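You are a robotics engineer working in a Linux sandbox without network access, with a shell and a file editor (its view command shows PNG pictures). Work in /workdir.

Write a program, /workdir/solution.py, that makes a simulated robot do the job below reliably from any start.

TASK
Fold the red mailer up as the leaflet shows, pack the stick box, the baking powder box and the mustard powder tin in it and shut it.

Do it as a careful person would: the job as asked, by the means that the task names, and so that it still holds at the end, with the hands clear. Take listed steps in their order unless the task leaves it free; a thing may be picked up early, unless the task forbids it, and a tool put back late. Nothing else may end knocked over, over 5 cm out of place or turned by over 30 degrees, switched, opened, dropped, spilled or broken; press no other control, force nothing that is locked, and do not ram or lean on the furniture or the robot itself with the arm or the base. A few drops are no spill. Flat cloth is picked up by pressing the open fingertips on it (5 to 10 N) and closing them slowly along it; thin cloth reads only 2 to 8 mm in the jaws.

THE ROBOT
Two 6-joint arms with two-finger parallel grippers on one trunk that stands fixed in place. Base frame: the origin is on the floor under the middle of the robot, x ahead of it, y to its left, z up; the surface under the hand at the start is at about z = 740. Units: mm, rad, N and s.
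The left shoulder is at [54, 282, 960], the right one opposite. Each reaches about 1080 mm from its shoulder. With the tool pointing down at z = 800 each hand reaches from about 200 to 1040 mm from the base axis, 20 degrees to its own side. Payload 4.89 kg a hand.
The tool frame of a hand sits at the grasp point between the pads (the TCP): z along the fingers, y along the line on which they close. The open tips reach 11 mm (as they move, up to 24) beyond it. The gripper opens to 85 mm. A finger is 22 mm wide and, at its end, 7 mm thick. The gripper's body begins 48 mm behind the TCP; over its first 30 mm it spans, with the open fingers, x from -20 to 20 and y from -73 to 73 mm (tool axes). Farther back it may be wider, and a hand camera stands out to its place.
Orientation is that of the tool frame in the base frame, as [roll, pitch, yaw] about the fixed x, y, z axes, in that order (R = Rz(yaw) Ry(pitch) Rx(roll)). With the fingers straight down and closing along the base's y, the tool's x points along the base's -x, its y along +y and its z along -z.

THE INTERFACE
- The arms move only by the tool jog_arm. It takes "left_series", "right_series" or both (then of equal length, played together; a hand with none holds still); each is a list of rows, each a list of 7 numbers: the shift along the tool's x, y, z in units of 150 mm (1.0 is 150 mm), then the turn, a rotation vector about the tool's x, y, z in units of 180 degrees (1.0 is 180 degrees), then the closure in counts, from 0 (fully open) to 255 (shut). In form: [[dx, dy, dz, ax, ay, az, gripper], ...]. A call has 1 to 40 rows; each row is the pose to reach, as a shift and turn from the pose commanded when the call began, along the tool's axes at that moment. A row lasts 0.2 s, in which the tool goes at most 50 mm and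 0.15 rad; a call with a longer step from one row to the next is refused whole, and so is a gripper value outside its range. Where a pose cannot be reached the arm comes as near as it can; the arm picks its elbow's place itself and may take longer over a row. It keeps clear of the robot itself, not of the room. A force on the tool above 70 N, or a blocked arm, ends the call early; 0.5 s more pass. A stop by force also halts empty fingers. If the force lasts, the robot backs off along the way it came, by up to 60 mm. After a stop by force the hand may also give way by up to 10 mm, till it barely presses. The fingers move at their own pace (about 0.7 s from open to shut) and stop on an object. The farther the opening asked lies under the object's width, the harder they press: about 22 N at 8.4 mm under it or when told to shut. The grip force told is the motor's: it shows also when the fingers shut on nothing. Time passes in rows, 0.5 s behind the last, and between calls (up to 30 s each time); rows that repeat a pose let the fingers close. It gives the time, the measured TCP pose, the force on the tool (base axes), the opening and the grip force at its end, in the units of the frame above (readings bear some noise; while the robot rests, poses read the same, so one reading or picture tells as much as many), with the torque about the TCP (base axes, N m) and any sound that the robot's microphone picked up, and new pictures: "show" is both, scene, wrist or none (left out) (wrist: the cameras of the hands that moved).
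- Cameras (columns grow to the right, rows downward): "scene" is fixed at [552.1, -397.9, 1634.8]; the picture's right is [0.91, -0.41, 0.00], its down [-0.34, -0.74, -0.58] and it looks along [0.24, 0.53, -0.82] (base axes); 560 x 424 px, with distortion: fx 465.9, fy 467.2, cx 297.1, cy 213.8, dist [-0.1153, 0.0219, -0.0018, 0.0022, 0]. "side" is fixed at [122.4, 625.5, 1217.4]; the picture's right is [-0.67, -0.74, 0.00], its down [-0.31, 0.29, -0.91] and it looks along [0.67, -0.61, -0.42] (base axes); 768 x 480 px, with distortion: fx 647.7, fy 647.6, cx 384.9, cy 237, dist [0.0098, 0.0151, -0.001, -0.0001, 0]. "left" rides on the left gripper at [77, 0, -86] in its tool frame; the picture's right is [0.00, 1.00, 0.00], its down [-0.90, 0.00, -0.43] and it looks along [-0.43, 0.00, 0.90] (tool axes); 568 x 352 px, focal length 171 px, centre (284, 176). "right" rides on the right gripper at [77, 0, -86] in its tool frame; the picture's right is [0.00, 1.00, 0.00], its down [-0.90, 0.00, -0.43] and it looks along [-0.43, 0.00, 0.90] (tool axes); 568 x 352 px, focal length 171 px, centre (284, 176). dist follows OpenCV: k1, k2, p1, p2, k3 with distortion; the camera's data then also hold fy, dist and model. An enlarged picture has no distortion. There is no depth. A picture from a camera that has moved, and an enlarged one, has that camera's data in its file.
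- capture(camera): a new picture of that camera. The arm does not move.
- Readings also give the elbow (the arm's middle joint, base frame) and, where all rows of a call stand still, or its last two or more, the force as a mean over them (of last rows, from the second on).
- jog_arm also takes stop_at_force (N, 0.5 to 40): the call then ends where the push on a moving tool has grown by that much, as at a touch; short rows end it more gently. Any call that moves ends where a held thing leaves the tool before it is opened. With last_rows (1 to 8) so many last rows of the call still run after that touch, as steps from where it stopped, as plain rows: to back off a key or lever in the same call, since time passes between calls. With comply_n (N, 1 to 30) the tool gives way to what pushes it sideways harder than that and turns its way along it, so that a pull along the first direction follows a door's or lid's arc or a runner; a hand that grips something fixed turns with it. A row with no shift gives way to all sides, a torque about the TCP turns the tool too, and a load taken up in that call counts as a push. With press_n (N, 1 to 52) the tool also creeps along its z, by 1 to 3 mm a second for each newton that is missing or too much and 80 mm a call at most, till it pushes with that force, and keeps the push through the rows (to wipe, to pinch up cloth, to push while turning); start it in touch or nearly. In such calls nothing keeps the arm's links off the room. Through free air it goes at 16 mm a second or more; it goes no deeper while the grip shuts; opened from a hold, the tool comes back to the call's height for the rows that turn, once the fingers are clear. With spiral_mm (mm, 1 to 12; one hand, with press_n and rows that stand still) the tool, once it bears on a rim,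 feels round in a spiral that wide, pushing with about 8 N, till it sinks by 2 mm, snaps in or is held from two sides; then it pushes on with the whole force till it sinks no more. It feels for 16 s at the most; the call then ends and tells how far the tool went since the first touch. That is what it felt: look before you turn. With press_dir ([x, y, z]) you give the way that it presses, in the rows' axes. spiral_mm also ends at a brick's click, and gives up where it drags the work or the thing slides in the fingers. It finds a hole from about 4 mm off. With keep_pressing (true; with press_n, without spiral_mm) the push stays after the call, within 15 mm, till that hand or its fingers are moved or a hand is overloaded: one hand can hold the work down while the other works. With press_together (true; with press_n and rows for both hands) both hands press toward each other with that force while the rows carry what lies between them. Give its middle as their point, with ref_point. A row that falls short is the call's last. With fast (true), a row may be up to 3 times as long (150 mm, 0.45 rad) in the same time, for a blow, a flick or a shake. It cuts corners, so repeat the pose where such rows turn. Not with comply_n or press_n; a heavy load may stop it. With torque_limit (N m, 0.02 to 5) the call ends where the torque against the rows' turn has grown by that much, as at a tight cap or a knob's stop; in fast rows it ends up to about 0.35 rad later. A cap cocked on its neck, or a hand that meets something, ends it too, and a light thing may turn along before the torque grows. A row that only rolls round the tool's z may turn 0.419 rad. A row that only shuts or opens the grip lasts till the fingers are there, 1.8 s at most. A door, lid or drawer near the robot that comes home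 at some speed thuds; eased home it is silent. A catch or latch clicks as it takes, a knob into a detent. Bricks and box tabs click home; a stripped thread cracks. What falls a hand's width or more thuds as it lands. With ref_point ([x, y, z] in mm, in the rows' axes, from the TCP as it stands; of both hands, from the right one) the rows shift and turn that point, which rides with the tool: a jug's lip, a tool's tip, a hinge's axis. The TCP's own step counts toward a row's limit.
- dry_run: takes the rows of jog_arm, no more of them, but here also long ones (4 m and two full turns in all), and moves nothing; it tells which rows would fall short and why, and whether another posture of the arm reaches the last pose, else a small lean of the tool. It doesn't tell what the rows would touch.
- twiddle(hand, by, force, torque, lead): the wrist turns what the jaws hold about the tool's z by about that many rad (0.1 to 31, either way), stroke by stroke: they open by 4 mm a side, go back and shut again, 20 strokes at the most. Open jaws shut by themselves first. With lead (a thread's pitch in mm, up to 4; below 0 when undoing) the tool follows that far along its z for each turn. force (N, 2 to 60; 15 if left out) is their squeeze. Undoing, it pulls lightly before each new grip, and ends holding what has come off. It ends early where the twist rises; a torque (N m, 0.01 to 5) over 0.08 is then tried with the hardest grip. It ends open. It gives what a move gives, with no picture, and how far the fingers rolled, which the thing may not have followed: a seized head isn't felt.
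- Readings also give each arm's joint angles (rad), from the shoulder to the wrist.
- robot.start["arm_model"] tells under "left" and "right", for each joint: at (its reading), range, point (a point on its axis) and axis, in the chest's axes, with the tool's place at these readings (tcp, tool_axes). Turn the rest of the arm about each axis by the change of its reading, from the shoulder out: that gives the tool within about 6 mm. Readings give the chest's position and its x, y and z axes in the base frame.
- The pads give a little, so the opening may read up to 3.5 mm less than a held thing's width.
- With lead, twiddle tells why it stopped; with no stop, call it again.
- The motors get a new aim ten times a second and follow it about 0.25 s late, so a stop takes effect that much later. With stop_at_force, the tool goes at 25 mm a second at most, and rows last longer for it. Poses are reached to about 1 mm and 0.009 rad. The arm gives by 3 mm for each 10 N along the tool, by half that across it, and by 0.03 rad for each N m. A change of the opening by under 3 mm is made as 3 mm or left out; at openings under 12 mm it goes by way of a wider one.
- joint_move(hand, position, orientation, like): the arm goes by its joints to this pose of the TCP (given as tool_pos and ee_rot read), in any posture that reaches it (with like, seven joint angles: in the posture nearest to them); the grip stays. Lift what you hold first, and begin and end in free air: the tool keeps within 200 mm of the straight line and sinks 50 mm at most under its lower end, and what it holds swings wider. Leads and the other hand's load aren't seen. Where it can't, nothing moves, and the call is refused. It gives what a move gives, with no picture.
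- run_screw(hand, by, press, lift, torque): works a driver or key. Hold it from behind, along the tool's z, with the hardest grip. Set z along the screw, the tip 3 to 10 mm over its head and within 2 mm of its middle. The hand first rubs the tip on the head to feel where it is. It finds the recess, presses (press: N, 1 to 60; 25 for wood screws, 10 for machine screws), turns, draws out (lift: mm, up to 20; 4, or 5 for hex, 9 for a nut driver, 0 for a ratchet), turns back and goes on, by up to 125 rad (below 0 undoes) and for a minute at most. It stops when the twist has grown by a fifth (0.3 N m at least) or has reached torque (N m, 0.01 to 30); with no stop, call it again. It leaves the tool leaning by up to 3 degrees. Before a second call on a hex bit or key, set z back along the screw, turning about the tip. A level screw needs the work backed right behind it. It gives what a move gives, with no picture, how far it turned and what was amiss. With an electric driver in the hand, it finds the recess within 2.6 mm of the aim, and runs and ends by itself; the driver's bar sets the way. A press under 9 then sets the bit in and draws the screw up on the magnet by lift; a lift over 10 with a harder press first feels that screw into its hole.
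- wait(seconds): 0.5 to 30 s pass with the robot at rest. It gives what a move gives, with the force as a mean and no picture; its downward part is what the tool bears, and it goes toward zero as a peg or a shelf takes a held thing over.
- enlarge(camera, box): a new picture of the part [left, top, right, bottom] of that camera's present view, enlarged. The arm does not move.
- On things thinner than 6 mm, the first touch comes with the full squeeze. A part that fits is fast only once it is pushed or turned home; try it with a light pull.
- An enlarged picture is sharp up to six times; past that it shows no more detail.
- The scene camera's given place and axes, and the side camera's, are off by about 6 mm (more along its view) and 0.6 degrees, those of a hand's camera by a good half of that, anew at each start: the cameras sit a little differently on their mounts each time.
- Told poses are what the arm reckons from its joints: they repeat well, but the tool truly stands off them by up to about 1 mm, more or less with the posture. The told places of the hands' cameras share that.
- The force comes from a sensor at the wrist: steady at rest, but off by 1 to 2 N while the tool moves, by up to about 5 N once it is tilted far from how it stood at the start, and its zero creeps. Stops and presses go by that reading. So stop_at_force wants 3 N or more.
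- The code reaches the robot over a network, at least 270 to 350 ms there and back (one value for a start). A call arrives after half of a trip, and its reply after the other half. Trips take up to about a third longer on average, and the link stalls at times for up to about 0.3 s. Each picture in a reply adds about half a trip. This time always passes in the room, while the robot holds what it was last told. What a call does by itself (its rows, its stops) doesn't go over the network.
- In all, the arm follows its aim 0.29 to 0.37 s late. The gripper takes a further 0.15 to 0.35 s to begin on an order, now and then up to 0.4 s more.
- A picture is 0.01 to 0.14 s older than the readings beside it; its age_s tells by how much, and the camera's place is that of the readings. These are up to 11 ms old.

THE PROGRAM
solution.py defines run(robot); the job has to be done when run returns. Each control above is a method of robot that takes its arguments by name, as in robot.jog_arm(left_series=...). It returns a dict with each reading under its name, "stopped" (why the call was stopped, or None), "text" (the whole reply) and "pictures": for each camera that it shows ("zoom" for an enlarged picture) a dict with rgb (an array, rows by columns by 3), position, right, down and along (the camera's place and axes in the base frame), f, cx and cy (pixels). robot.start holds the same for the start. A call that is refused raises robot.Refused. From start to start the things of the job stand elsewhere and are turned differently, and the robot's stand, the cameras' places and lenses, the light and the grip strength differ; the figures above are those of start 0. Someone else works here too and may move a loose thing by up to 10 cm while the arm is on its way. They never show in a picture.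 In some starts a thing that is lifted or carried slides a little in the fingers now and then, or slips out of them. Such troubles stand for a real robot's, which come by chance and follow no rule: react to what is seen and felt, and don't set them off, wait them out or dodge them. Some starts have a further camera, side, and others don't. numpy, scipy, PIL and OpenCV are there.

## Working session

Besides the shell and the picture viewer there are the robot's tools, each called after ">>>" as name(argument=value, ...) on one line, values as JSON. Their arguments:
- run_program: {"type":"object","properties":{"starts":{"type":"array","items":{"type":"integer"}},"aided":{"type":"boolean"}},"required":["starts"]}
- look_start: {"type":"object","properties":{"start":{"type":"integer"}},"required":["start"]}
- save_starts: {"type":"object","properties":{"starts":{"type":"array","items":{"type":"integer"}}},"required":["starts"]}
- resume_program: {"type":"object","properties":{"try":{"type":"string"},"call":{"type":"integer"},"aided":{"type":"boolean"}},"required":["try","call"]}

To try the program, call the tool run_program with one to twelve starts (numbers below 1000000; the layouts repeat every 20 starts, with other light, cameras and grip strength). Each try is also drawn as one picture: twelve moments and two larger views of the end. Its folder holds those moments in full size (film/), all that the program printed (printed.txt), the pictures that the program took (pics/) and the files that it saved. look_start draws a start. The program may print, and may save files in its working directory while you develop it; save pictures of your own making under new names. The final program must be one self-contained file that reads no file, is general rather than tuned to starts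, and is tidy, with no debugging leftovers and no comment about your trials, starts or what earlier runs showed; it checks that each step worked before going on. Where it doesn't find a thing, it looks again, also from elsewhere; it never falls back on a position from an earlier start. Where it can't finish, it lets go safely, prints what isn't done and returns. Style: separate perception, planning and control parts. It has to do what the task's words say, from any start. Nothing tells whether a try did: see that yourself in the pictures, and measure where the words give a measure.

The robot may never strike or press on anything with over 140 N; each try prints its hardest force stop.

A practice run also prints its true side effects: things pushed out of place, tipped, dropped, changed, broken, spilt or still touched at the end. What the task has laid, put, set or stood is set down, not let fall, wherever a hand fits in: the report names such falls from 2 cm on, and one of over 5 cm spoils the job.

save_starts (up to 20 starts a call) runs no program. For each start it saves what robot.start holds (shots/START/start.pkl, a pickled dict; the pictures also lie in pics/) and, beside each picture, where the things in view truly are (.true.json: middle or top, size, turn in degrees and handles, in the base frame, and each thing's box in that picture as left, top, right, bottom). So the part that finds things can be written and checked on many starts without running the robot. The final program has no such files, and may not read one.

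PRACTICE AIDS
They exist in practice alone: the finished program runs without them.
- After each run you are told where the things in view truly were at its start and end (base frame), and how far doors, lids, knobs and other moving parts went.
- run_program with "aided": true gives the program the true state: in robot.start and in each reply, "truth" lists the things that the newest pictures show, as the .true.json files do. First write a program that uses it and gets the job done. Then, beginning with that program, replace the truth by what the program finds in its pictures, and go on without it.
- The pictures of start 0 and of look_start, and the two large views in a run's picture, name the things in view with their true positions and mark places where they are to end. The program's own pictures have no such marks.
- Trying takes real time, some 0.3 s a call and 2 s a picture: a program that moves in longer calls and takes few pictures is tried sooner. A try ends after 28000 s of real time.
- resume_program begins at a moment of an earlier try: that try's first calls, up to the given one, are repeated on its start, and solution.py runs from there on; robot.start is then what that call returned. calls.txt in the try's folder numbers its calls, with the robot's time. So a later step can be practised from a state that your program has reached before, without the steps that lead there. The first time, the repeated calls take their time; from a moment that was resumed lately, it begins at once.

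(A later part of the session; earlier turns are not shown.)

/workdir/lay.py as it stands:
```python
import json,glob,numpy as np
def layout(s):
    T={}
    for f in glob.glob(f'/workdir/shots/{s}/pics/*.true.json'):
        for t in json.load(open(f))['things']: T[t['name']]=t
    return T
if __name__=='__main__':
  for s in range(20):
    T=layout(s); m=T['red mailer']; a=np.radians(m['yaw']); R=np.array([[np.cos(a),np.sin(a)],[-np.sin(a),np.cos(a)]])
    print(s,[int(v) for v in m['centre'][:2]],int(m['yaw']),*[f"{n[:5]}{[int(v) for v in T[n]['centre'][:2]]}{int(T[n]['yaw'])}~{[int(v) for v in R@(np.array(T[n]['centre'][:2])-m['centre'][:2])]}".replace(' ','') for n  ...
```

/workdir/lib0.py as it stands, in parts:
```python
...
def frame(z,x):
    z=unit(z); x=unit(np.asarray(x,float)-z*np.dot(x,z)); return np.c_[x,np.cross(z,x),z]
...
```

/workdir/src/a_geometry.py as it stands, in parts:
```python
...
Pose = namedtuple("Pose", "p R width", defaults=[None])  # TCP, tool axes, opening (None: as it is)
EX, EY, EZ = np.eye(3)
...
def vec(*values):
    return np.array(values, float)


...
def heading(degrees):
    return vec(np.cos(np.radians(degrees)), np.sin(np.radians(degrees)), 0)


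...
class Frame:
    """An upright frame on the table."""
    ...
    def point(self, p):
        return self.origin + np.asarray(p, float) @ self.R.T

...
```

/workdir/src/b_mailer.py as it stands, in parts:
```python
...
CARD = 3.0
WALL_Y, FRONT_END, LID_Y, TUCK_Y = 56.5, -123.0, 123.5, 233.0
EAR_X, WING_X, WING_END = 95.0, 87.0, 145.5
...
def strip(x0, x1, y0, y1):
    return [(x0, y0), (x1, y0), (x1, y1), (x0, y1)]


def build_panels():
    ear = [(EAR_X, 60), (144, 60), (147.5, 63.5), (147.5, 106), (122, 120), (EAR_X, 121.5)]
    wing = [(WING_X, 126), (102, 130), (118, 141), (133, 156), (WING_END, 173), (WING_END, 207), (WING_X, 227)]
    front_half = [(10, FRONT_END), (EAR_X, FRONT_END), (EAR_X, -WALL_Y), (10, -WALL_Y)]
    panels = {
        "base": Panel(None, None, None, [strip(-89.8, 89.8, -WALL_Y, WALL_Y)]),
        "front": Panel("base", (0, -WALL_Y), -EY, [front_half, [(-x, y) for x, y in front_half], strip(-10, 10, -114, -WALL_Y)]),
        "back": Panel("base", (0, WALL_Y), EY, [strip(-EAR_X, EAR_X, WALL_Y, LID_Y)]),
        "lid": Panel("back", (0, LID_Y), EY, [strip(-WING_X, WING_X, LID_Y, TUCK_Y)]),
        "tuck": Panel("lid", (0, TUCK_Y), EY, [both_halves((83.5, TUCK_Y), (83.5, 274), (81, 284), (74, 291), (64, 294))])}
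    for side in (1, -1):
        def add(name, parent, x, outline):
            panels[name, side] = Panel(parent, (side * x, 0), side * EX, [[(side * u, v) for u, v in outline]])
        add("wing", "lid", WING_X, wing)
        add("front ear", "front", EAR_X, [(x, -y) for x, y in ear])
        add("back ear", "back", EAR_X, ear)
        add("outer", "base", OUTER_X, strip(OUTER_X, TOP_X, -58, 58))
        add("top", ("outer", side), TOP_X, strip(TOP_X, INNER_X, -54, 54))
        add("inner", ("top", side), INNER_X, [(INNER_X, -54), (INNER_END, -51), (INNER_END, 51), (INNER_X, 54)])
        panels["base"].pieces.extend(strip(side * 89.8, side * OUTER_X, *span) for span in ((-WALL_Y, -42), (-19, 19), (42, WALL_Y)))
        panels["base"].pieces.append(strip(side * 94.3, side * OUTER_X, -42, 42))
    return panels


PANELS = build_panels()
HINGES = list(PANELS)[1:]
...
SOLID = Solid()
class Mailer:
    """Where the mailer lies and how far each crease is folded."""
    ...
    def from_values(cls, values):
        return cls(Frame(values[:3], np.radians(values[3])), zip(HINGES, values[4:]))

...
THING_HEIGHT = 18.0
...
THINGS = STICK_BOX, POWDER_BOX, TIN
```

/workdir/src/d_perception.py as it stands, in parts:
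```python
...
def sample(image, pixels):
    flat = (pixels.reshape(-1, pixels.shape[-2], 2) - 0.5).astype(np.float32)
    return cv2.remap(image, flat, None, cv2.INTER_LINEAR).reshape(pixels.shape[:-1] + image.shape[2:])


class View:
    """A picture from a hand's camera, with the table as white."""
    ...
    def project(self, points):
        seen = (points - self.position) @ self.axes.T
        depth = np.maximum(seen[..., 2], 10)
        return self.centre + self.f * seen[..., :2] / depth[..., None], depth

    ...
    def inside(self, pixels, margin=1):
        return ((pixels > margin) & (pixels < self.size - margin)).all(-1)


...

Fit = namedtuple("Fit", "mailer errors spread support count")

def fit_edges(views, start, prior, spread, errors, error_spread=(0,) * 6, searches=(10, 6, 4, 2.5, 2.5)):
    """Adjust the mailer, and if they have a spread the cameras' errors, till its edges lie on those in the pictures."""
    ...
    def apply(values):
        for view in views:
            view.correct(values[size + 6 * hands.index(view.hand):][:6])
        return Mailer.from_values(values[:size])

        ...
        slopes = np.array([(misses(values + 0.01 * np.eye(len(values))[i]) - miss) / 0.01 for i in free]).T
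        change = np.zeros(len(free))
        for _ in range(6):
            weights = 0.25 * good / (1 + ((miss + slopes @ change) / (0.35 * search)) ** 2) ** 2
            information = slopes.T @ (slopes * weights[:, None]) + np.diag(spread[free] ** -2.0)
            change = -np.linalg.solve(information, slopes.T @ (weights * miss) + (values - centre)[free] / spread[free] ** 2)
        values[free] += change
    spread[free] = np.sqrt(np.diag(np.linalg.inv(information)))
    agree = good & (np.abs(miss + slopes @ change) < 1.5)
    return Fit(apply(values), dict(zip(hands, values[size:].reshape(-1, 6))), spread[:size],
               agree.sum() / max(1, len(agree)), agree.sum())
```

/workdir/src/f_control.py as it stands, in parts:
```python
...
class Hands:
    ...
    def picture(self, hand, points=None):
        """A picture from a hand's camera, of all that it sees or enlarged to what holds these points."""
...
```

```bash
cd /workdir && python3 - <<'E'
s=open('src/b_mailer.py').read()
s=s.replace("WALL_Y, FRONT_END, LID_Y, TUCK_Y = 56.5, -123.0,","WALL_Y, FRONT_END, LID_Y, TUCK_Y = 56.5, -123.5,")
s=s.replace("wing = [(WING_X, 126), (102, 130), (118, 141), (133, 156),","wing = [(WING_X, 126), (104, 130.5), (118, 140), (133, 156),")
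s=s.replace("(83.5, TUCK_Y), (83.5, 274), (81, 284), (74, 291), (64, 294)","(83, TUCK_Y), (83, 274), (80, 284), (73, 291.5), (62, 295)")
open('src/b_mailer.py','w').write(s)
s=open('src/d_perception.py').read()
s=s.replace('''Fit = namedtuple("Fit", "mailer errors spread support count")''','''Fit = namedtuple("Fit", "mailer errors spread agreeing marks")  # the last two: counts by panel''')
s=s[:s.index("    agree = good &")]+'''    agree = good & (np.abs(miss + slopes @ change) < 1.5)
    owners = np.concatenate([SOLID.mark_owners[match[0]] for match in matches])
    return Fit(apply(values), dict(zip(hands, values[size:].reshape(-1, 6))), spread[:size],
               np.bincount(owners[agree], minlength=len(PANELS)), np.bincount(owners, minlength=len(PANELS)))


def support(fit):
    return fit.agreeing.sum() / max(1, fit.marks.sum())


def climb(score, values, steps, rounds=5):
    """Step along one value after another while the score rises, in ever smaller steps."""
    best = score(values)
    for size in 0.5 ** np.arange(rounds):
        for _ in range(12):
            before = best
            for i, sign in product(np.flatnonzero(steps), (1, -1)):
                trial = values + sign * size * steps * (np.arange(len(steps)) == i)
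                result = score(trial)
                if result > best:
                    values, best = trial, result
            if best == before:
                break
    return values


def draw(shape, outlines):
    canvas = np.zeros(shape, np.uint8)
    for outline in outlines:
        cv2.fillConvexPoly(canvas, np.int32(np.clip(outline - 0.5, -2000, 2000) * 16), 1, shift=4)
    return canvas > 0


def silhouette(view, mailer, shrink=1):
    pixels = view.project(mailer.corners())[0] / shrink
    return draw(tuple(view.size[::-1].astype(int) // shrink), np.split(pixels, SOLID.splits))


def mismatch(view, mailer):
    """The share of the model's silhouette that the picture belies, or that is missing from it."""
    model = silhouette(view, mailer)
    labels = cv2.connectedComponents(np.uint8(view.red))[1]
    seen = np.isin(labels, np.unique(labels[model & view.red]))
    wrong = cv2.morphologyEx(np.uint8((seen != model) & ~view.hidden), cv2.MORPH_OPEN, np.ones((5, 5)))
    return wrong.sum() / max(1, (model & ~view.hidden).sum())


def fit_silhouette(view, prior, loose, wander):
    """A rough fit of the mailer's place and of the loose creases to the red in a picture."""
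    weights = cv2.resize(np.float32(np.where(view.red, 1, -0.7) * ~view.hidden), tuple(view.size.astype(int) // 2), interpolation=cv2.INTER_AREA)
    centre, is_loose = prior.values(), np.array([name in loose for name in HINGES])
    cost = np.r_[np.full(4, 20 / wander), is_loose * 1.0]

    def score(values):
        return weights[silhouette(view, Mailer.from_values(values), 2)].sum() - cost @ np.abs(values - centre)

    place = np.r_[wander / 2, wander / 2, 0, wander / 5, np.zeros(len(HINGES))]
    values = climb(score, centre, place, 3)
    for i in 4 + np.flatnonzero(is_loose):
        values = max((np.where(np.arange(len(values)) == i, angle, values) for angle in [values[i], *range(-40, 125, 8)]), key=score)
    return Mailer.from_values(climb(score, values, place / 2 + np.r_[np.zeros(4), 8 * is_loose]))


def locate_mailer(view, prior, loose, errors, wander):
    """The better of two fits: one begun at the prior, one at the best silhouette."""
    spread = np.r_[wander, wander, 0, wander / 2, [15 if name in loose else 4 for name in HINGES]]
    rough = fit_silhouette(view, prior, loose, wander)
    fits = [fit_edges([view], start, start, spread, errors) for start in (prior, rough)]
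    return max(fits, key=lambda fit: 2 * fit.agreeing.sum() - fit.marks.sum() - 1000 * mismatch(view, fit.mailer))


def table_white(picture, level):
    """The colour of the bare table in a picture that shows it."""
    view = View(None, picture, Pose(np.zeros(3), np.eye(3)), np.ones(3), np.zeros(6))
    pixels = view.project(np.array(list(product(range(450, 950, 10), range(-450, 450, 10), [level]))))[0]
    colours = sample(view.colour, pixels[view.inside(pixels)][None])[0]
    return np.median(colours[colours.min(1) > np.percentile(colours.min(1), 70)], axis=0)


def thing_outline(thing):
    if thing.length == thing.width:
        return np.array([heading(a) * thing.width / 2 for a in range(0, 360, 15)])
    return np.c_[strip(-thing.length / 2, thing.length / 2, -thing.width / 2, thing.width / 2), np.zeros(4)]


def thing_corners(thing, frame):
    outline = thing_outline(thing)
    return frame.point(np.r_[outline, outline + THING_HEIGHT * EZ])


def find_thing(view, thing, level, free_level=False):
    """Fits of a thing, lying at this level, to the patches of its colour: (overlap, frame), the best first."""
    hue, saturation, value = cv2.split(cv2.cvtColor(view.colour, cv2.COLOR_RGB2HSV))
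    coloured = np.uint8((hue > thing.hues[0]) & (hue < thing.hues[1]) & (saturation > 0.33) & (value > 0.1))
    count, labels = cv2.connectedComponents(cv2.dilate(coloured, np.ones((5, 5))))
    found = []
    for label in range(1, count):
        pixels = np.argwhere((labels == label) & (coloured > 0))[:, ::-1]
        if len(pixels) < 25:
            continue
        hull = cv2.convexHull(np.int32(pixels))[:, 0] + 0.5
        rays = view.rays(hull)
        if rays[:, 2].max() > -0.1:
            continue
        flat = view.position + rays * (level + THING_HEIGHT - view.position[2]) / rays[:, 2:]
        middle, sizes, turn = cv2.minAreaRect(np.float32(flat[:, :2]))
        if not 0.35 < sizes[0] * sizes[1] / (thing.length * thing.width) < 3:
            continue
        patch = draw(labels.shape, [hull])
        known = patch | ~view.hidden

        def overlap(values):
            corners = view.project(thing_corners(thing, Frame(values[:3], np.radians(values[3]))))[0]
            model = draw(labels.shape, [cv2.convexHull(np.float32(corners))[:, 0]]) & known
            return (model & patch).sum() / (model | patch).sum()

        values = climb(overlap, vec(*middle, level, turn + 90 * (sizes[1] > sizes[0])), vec(4, 4, 4 * free_level, 4))
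        found.append((overlap(values), Frame(values[:3], np.radians(values[3]))))
    return sorted(found, key=lambda fit: -fit[0])


class Table:
    """A map of the table top, drawn from pictures taken high above it."""

    CELL, ORIGIN, SHAPE = 4.0, vec(100, -800), (300, 400)

    def __init__(self, views, level):
        self.level = level
        cells = np.indices(self.SHAPE).transpose(1, 2, 0)
        points = np.dstack([self.ORIGIN + self.CELL * (cells + 0.5), np.full(self.SHAPE, level)])
        seen, red, bare = np.zeros((3, *self.SHAPE))
        for view in views:
            pixels = view.project(points)[0]
            shown = view.inside(pixels) & (sample(np.float32(view.hidden), pixels) == 0)
            colour = sample(view.colour, pixels)
            seen += shown
            red += shown * sample(np.float32(view.red), pixels)
            bare += shown & (colour.min(2) > 0.5) & (np.ptp(colour, axis=2) < 0.14 * colour.max(2))
        self.seen, self.red, self.bare = seen > 0, red > 0.5 * seen, bare > 0.4 * seen
        self.free, self.edge, self.depth = self.bare, None, None

    def cells(self, points):
        return (points[..., :2] - self.ORIGIN) / self.CELL

    def find_blank(self):
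        """The flat blank that covers the most red and the least else, and what share of it is red."""
        weights, best = np.float32(np.where(self.red, 1, -1) * self.seen), (-np.inf, None)
        for yaw in np.radians(np.arange(0, 360, 4)):
            corners = Mailer(Frame(np.zeros(3), yaw)).corners()[:, 1::-1] / self.CELL + 80.5
            template = np.float32(draw((161, 161), np.split(corners, SOLID.splits)))
            scores = cv2.filter2D(weights, -1, template, borderType=cv2.BORDER_CONSTANT) / template.sum()
            if scores.max() > best[0]:
                cell = np.unravel_index(scores.argmax(), self.SHAPE)
                best = scores.max(), Mailer(Frame((*(self.ORIGIN + self.CELL * np.add(cell, 0.5)), self.level), yaw))
        return best

    def find_room(self, mailer, things):
        """Find the table's front edge, the free top, and how deep that is before the leaflet or the wall."""
        outlines = np.split(self.cells(mailer.corners())[:, ::-1], SOLID.splits)
        covered = np.uint8(draw(self.SHAPE, outlines + [self.cells(thing_corners(*item))[:len(thing_outline(item[0])), ::-1]
                                                        for item in things.items()]))
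        covered = cv2.dilate(covered, cv2.getStructuringElement(cv2.MORPH_ELLIPSE, (15, 15))) > 0
        solid = cv2.morphologyEx(np.uint8(self.bare), cv2.MORPH_OPEN, np.ones((9, 9)))
        middle = np.abs(self.ORIGIN[1] + self.CELL * np.arange(self.SHAPE[1])) < 450
        first = int(np.median(solid[:, middle].argmax(0)[~covered[solid[:, middle].argmax(0), middle]]))
        self.edge = self.ORIGIN[0] + self.CELL * first
        self.free = cv2.medianBlur(np.uint8(self.bare | covered), 3) > 0
        self.free[:first] = False
        middle = np.abs(self.ORIGIN[1] + self.CELL * np.arange(self.SHAPE[1])) < 320
        self.depth = self.CELL * (15 + np.percentile(self.free[first + 15:, middle].argmin(0), 3)) - 20
        self.free[first + int(self.depth / self.CELL):] = False


'''
open('src/d_perception.py','w').write(s)
E
cat > t2.py <<'E'
import glob,pickle,time,sys
exec(''.join(open(f).read() for f in sorted(glob.glob('/workdir/src/[a-d]_*.py'))))
from lay import layout
np.set_printoptions(precision=1,suppress=True,linewidth=200)
ims=[]
for s in range(20):
    S=pickle.load(open(f'shots/{s}/start.pkl','rb')); T=layout(s); V=[]; t=time.time()
    for h in('left','right'):
        P=S['pictures'][h]; V.append(View(h,P,Pose(np.array(S[h+'_tool_pos']),Rotation.from_euler('xyz',S[h+'_ee_rot']).as_matrix()),table_white(P,740),np.zeros(6)))
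    tab=Table(V,740); sc,m=tab.find_blank(); o=f"{s} {sc:.2f} {m.values()[[0,1,3]]-[*T['red mailer']['centre'][:2],T['red mailer']['yaw']]}"
    th={}
    for k in THINGS:
        c=sorted(sum((find_thing(v,k,740) for v in V),[]),key=lambda f:-f[0]); tr=T[k.name]
        o+=' | '+' '.join(f"{a:.2f}{np.round(f.origin[:2]-tr['centre'][:2]).astype(int)}" for a,f in c[:3])
        if c: th[k]=c[0][1]
    tab.find_room(m,th); print(o,tab.edge,tab.depth,round(time.time()-t,1))
    im=np.dstack([tab.free*150,tab.bare*150,tab.red*255+40*tab.seen*~tab.red]).astype('u1'); ims.append(im)
cv2.imwrite('/tmp/v.png',np.vstack([np.hstack(ims[i:i+5]) for i in range(0,20,5)]))
E
python3 t2.py
```

```text
0 0.68 [ 4. -8.  1.] | 0.83[18 23] 0.74[4 2] | 0.53[6 5] 0.37[-5 -6] | 0.79[ 14 -14] 0.72[15  4] 0.40[-411  371] 544.0 40.0 1.0
1 0.76 [-1.  1.  1.] | 0.78[ -2 -25] 0.73[6 2] | 0.63[ 8 15] 0.53[ 10 -13] | 0.93[ 1 -8] 0.76[6 9] 0.69[ 252 1148] 400.0 444.0 0.9
2 0.71 [-6.  2. -2.] | 0.88[-2 -1] |  | 0.85[ 186 1198] 0.78[1 4] 404.0 122.96000000000001 0.8
3 0.82 [-3.  7. -1.] | 0.84[0 1] 0.76[-1 -2] | 0.89[-11   2] 0.65[-1  8] | 0.90[-2  4] 0.66[ 332 1160] 444.0 434.96 0.9
4 0.83 [2. 2. 1.] |  | 0.73[4 4] 0.43[ 4 -3] | 0.84[-1  3] 0.67[3 6] 496.0 176.0 0.9
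5 0.84 [2. 2. 1.] | 0.90[-3  6] 0.81[0 2] | 0.60[ 7 14] 0.32[15  4] | 0.82[8 2] 0.76[4 5] 348.0 400.0 0.8
6 0.81 [-1.  3.  1.] | 0.79[-12   6] 0.70[ 0 13] | 0.68[-4 10] | 0.90[-1 -7] 0.68[ 321 1258] 0.46[-93 747] 544.0 40.0 0.9
7 0.92 [ 3. -6.  1.] | 0.87[2 6] | 0.73[ 2 -4] 0.73[  3 -10] | 0.91[-2 -6] 0.79[  0 -26] 544.0 388.0 0.8
8 0.85 [-1. -6. -1.] | 0.80[ 1 -4] | 0.62[ 4 -3] 0.60[-2 -2] | 0.85[-9 -2] 0.84[  4 -33] 444.0 247.20000000000005 0.9
9 0.77 [-4.  1. -2.] | 0.81[-1  0] | 0.81[-10   6] 0.78[  5 -14] | 0.80[ 8 -4] 0.71[-7  3] 0.65[  30 1123] 396.0 464.0 0.9
10 0.84 [-1.  1. -1.] | 0.85[-3  4] 0.83[3 6] | 0.63[1 5] 0.47[-3  4] | 0.80[-3 -1] 0.73[-4  0] 0.70[   3 1147] 492.0 352.0 0.9
11 0.85 [-3. -2. -2.] | 0.83[4 3] 0.81[-10  -7] | 0.67[5 1] 0.56[ 0 13] | 0.88[2 7] 0.78[ 1 -2] 396.0 420.0 0.9
12 0.86 [-2.  2.  0.] | 0.90[-7 -9] 0.83[2 3] | 0.68[2 5] 0.58[2 1] |  448.0 426.96 0.9
13 0.78 [ 5.  1. -1.] | 0.81[10  1] 0.79[12  1] | 0.66[ 7 -7] 0.64[10 -6] | 0.91[ 12 -36] 0.89[ 3 -3] 0.38[-226  924] 500.0 512.0 1.1
14 0.79 [ 1. -3. -2.] | 0.75[ 0 -2] 0.74[ 2 -9] | 0.82[-12   5] 0.50[-13   3] | 0.85[-184  362] 0.82[2 1] 0.64[-181  414] 548.0 356.0 1.1
15 0.89 [ 2.  1. -2.] | 0.90[3 2] | 0.50[-2  7] | 0.83[ 312 1310] 396.0 40.0 1.0
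16 0.84 [ 2. -2. -2.] | 0.71[ 4 -8] | 0.75[  4 -17] | 0.88[ 2 -2] 0.71[4 2] 356.0 40.0 0.9
17 0.80 [ 2.  5. -1.] | 0.96[-3  8] 0.79[ 5 -2] | 0.60[ 0 13] 0.49[9 5] | 0.90[  3 -15] 0.89[ 4 -3] 0.76[ 131 1287] 448.0 456.0 1.0
18 0.81 [ 1.  1. -2.] | 0.82[-5 -1] 0.81[6 1] | 0.27[-7 28] | 0.91[3 0] 0.69[ 6 -3] 448.0 392.0 0.9
19 0.76 [ 4.  0. -1.] | 0.80[2 3] 0.79[-7 -1] | 0.58[ 6 -5] | 0.75[ 5 -8] 0.74[-5 -1] 0.62[-315  236] 544.0 40.0 1.0
```

View /tmp/v.png

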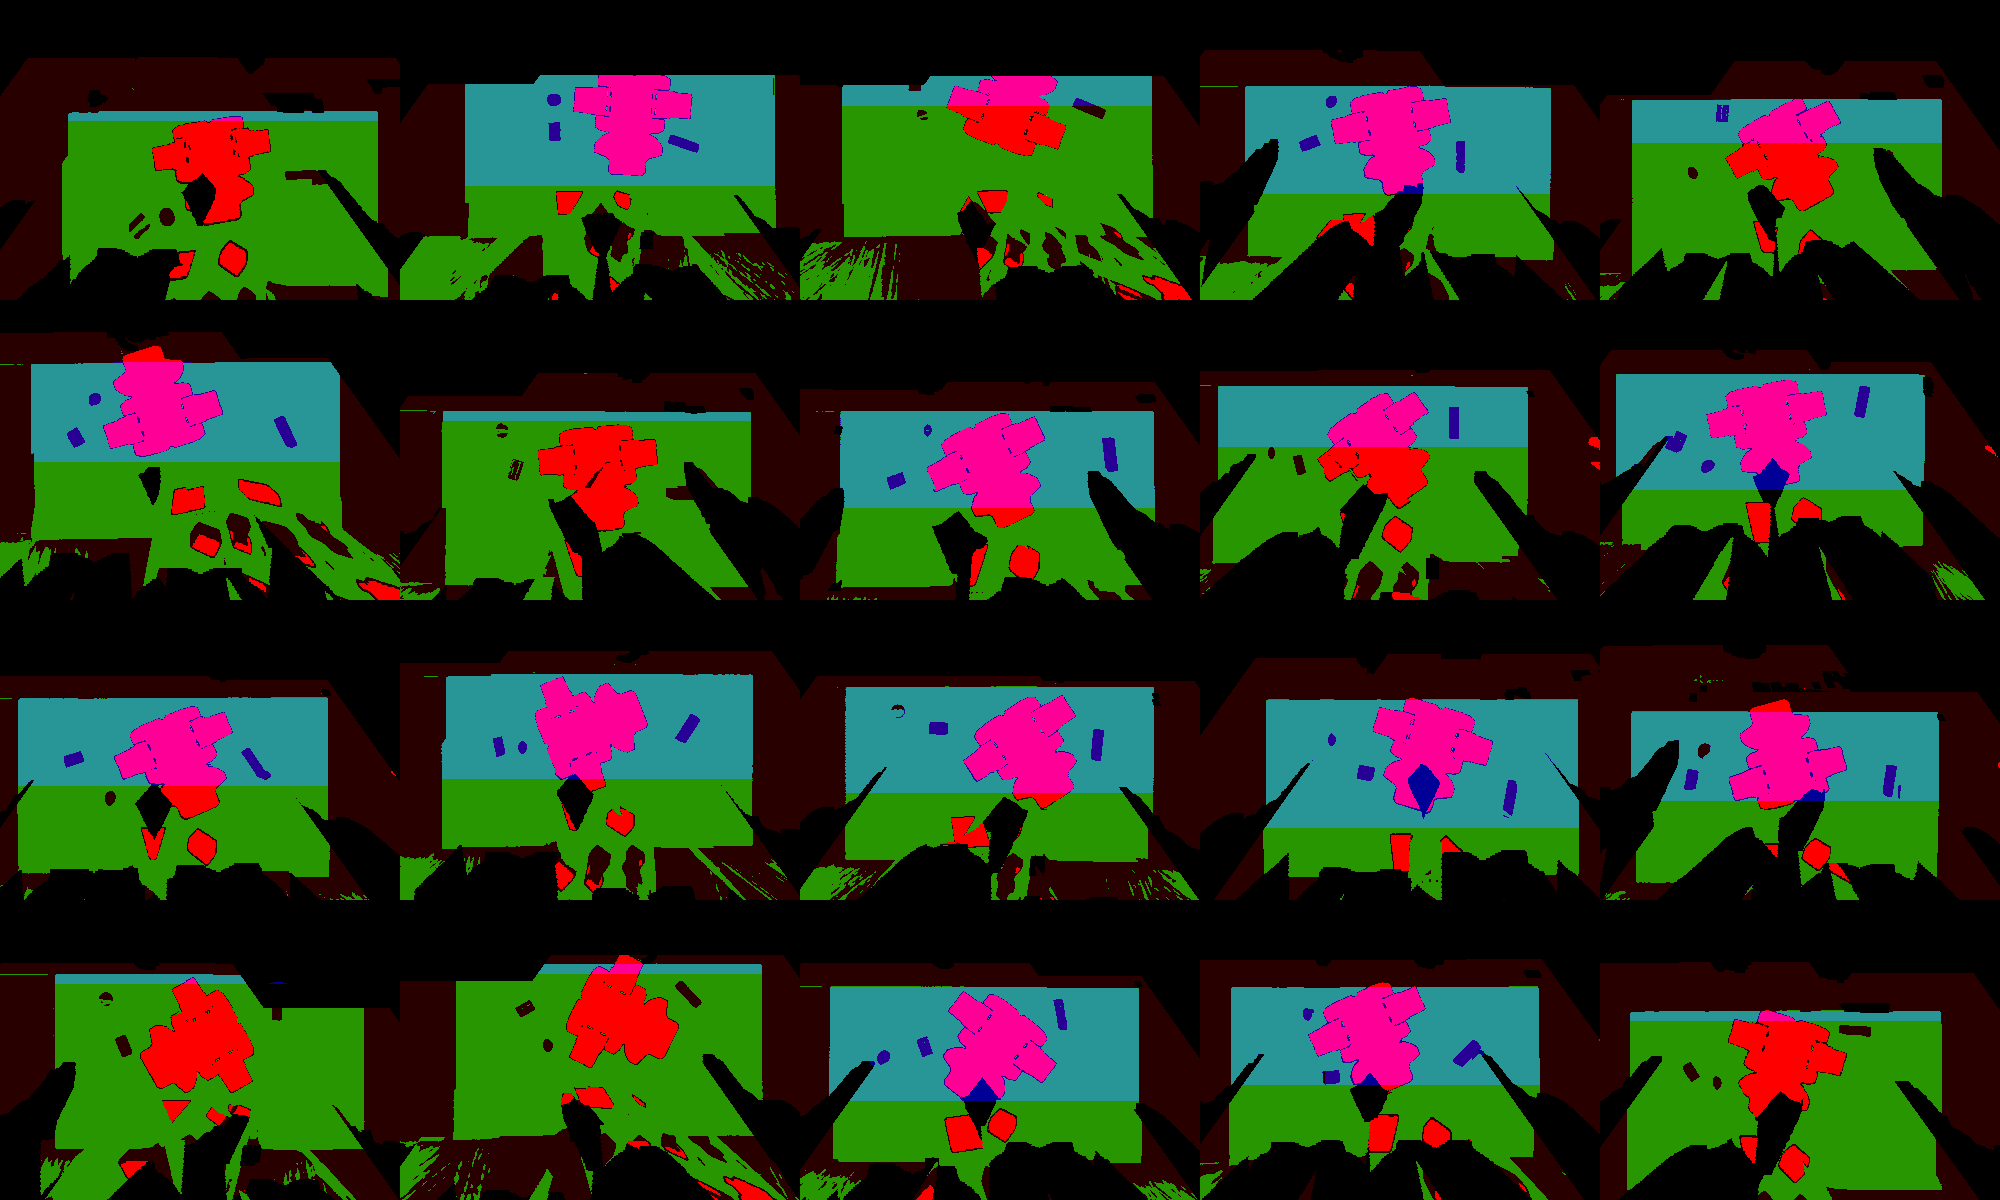

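```bash
cd /workdir && cat > t3.py <<'E'
import glob,pickle,time,sys
exec(''.join(open(f).read() for f in sorted(glob.glob('/workdir/src/[a-d]_*.py'))))
from lay import layout
np.set_printoptions(precision=2,suppress=True,linewidth=200)
rows=[]
for k in THINGS:
  ims=[];H=[]
  for s in range(20):
    S=pickle.load(open(f'shots/{s}/start.pkl','rb')); T=layout(s); h='left' if k is STICK_BOX else 'right'
    P=S['pictures'][h]; v=View(h,P,Pose(np.array(S[h+'_tool_pos']),np.eye(3)),table_white(P,740),np.zeros(6))
    px=v.project(np.array(T[k.name]['centre'],float))[0]; c=cv2.getRectSubPix(np.uint8(np.clip(v.colour*220,0,255)),(64,64),tuple(map(float,px))); ims.append(cv2.resize(c,(128,128))[...,::-1])
    hsv=cv2.cvtColor(np.float32(c[26:38,26:38])/220,cv2.COLOR_RGB2HSV).reshape(-1,3); H.append(np.median(hsv,0))
  print(k.name); print(np.array(H).T)
  rows+=[np.hstack(ims[:10]),np.hstack(ims[10:])]
cv2.imwrite('/tmp/v.png',np.vstack(rows))
E
python3 t3.py
```

```text
stick box
[[220.78 221.14 220.   220.45  20.   218.77 219.75 220.31 221.   220.   220.32 219.5  219.72 220.   221.1  218.64 220.84 220.87 221.   219.34]
 [  0.39   0.35   0.42   0.41   0.05   0.4    0.4    0.43   0.32   0.37   0.32   0.39   0.37   0.41   0.34   0.3    0.32   0.32   0.34   0.36]
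 [  0.78   0.69   0.66   0.8    0.24   0.81   0.73   0.77   0.72   0.74   0.85   0.86   0.78   0.75   0.86   0.97   0.86   0.85   0.82   0.79]]
baking powder box
[[136.92 139.44 142.22 143.5  135.   140.   132.43 141.18 138.55 138.14 136.8  140.38 135.38 136.96 141.11 138.95 138.52 138.8  131.74 135.  ]
 [  0.29   0.3    0.31   0.29   0.29   0.25   0.21   0.34   0.3    0.34   0.27   0.33   0.28   0.29   0.3    0.31   0.26   0.29   0.25   0.27]
 [  0.61   0.65   0.71   0.71   0.52   0.78   0.69   0.66   0.7    0.66   0.71   0.66   0.53   0.68   0.7    0.7    0.62   0.67   0.71   0.75]]
mustard powder tin
[[ 45.52  45.99   0.    43.18  52.27  51.25  92.    44.44  48.16  49.12  46.9   48.19 208.69  48.    48.2   48.62  48.6   47.61  42.51  48.84]
 [  0.69   0.58   0.     0.54   0.91   0.54   0.09   0.3    0.92   0.85   0.9    0.87   0.1    0.89   0.93   0.15   0.76   0.94   0.65   0.78]
 [  0.82   1.05   1.16   1.09   0.99   1.01   1.01   1.13   1.09   0.94   1.02   1.01   1.15   1.05   1.06   1.15   0.98   1.06   0.91   1.  ]]
```

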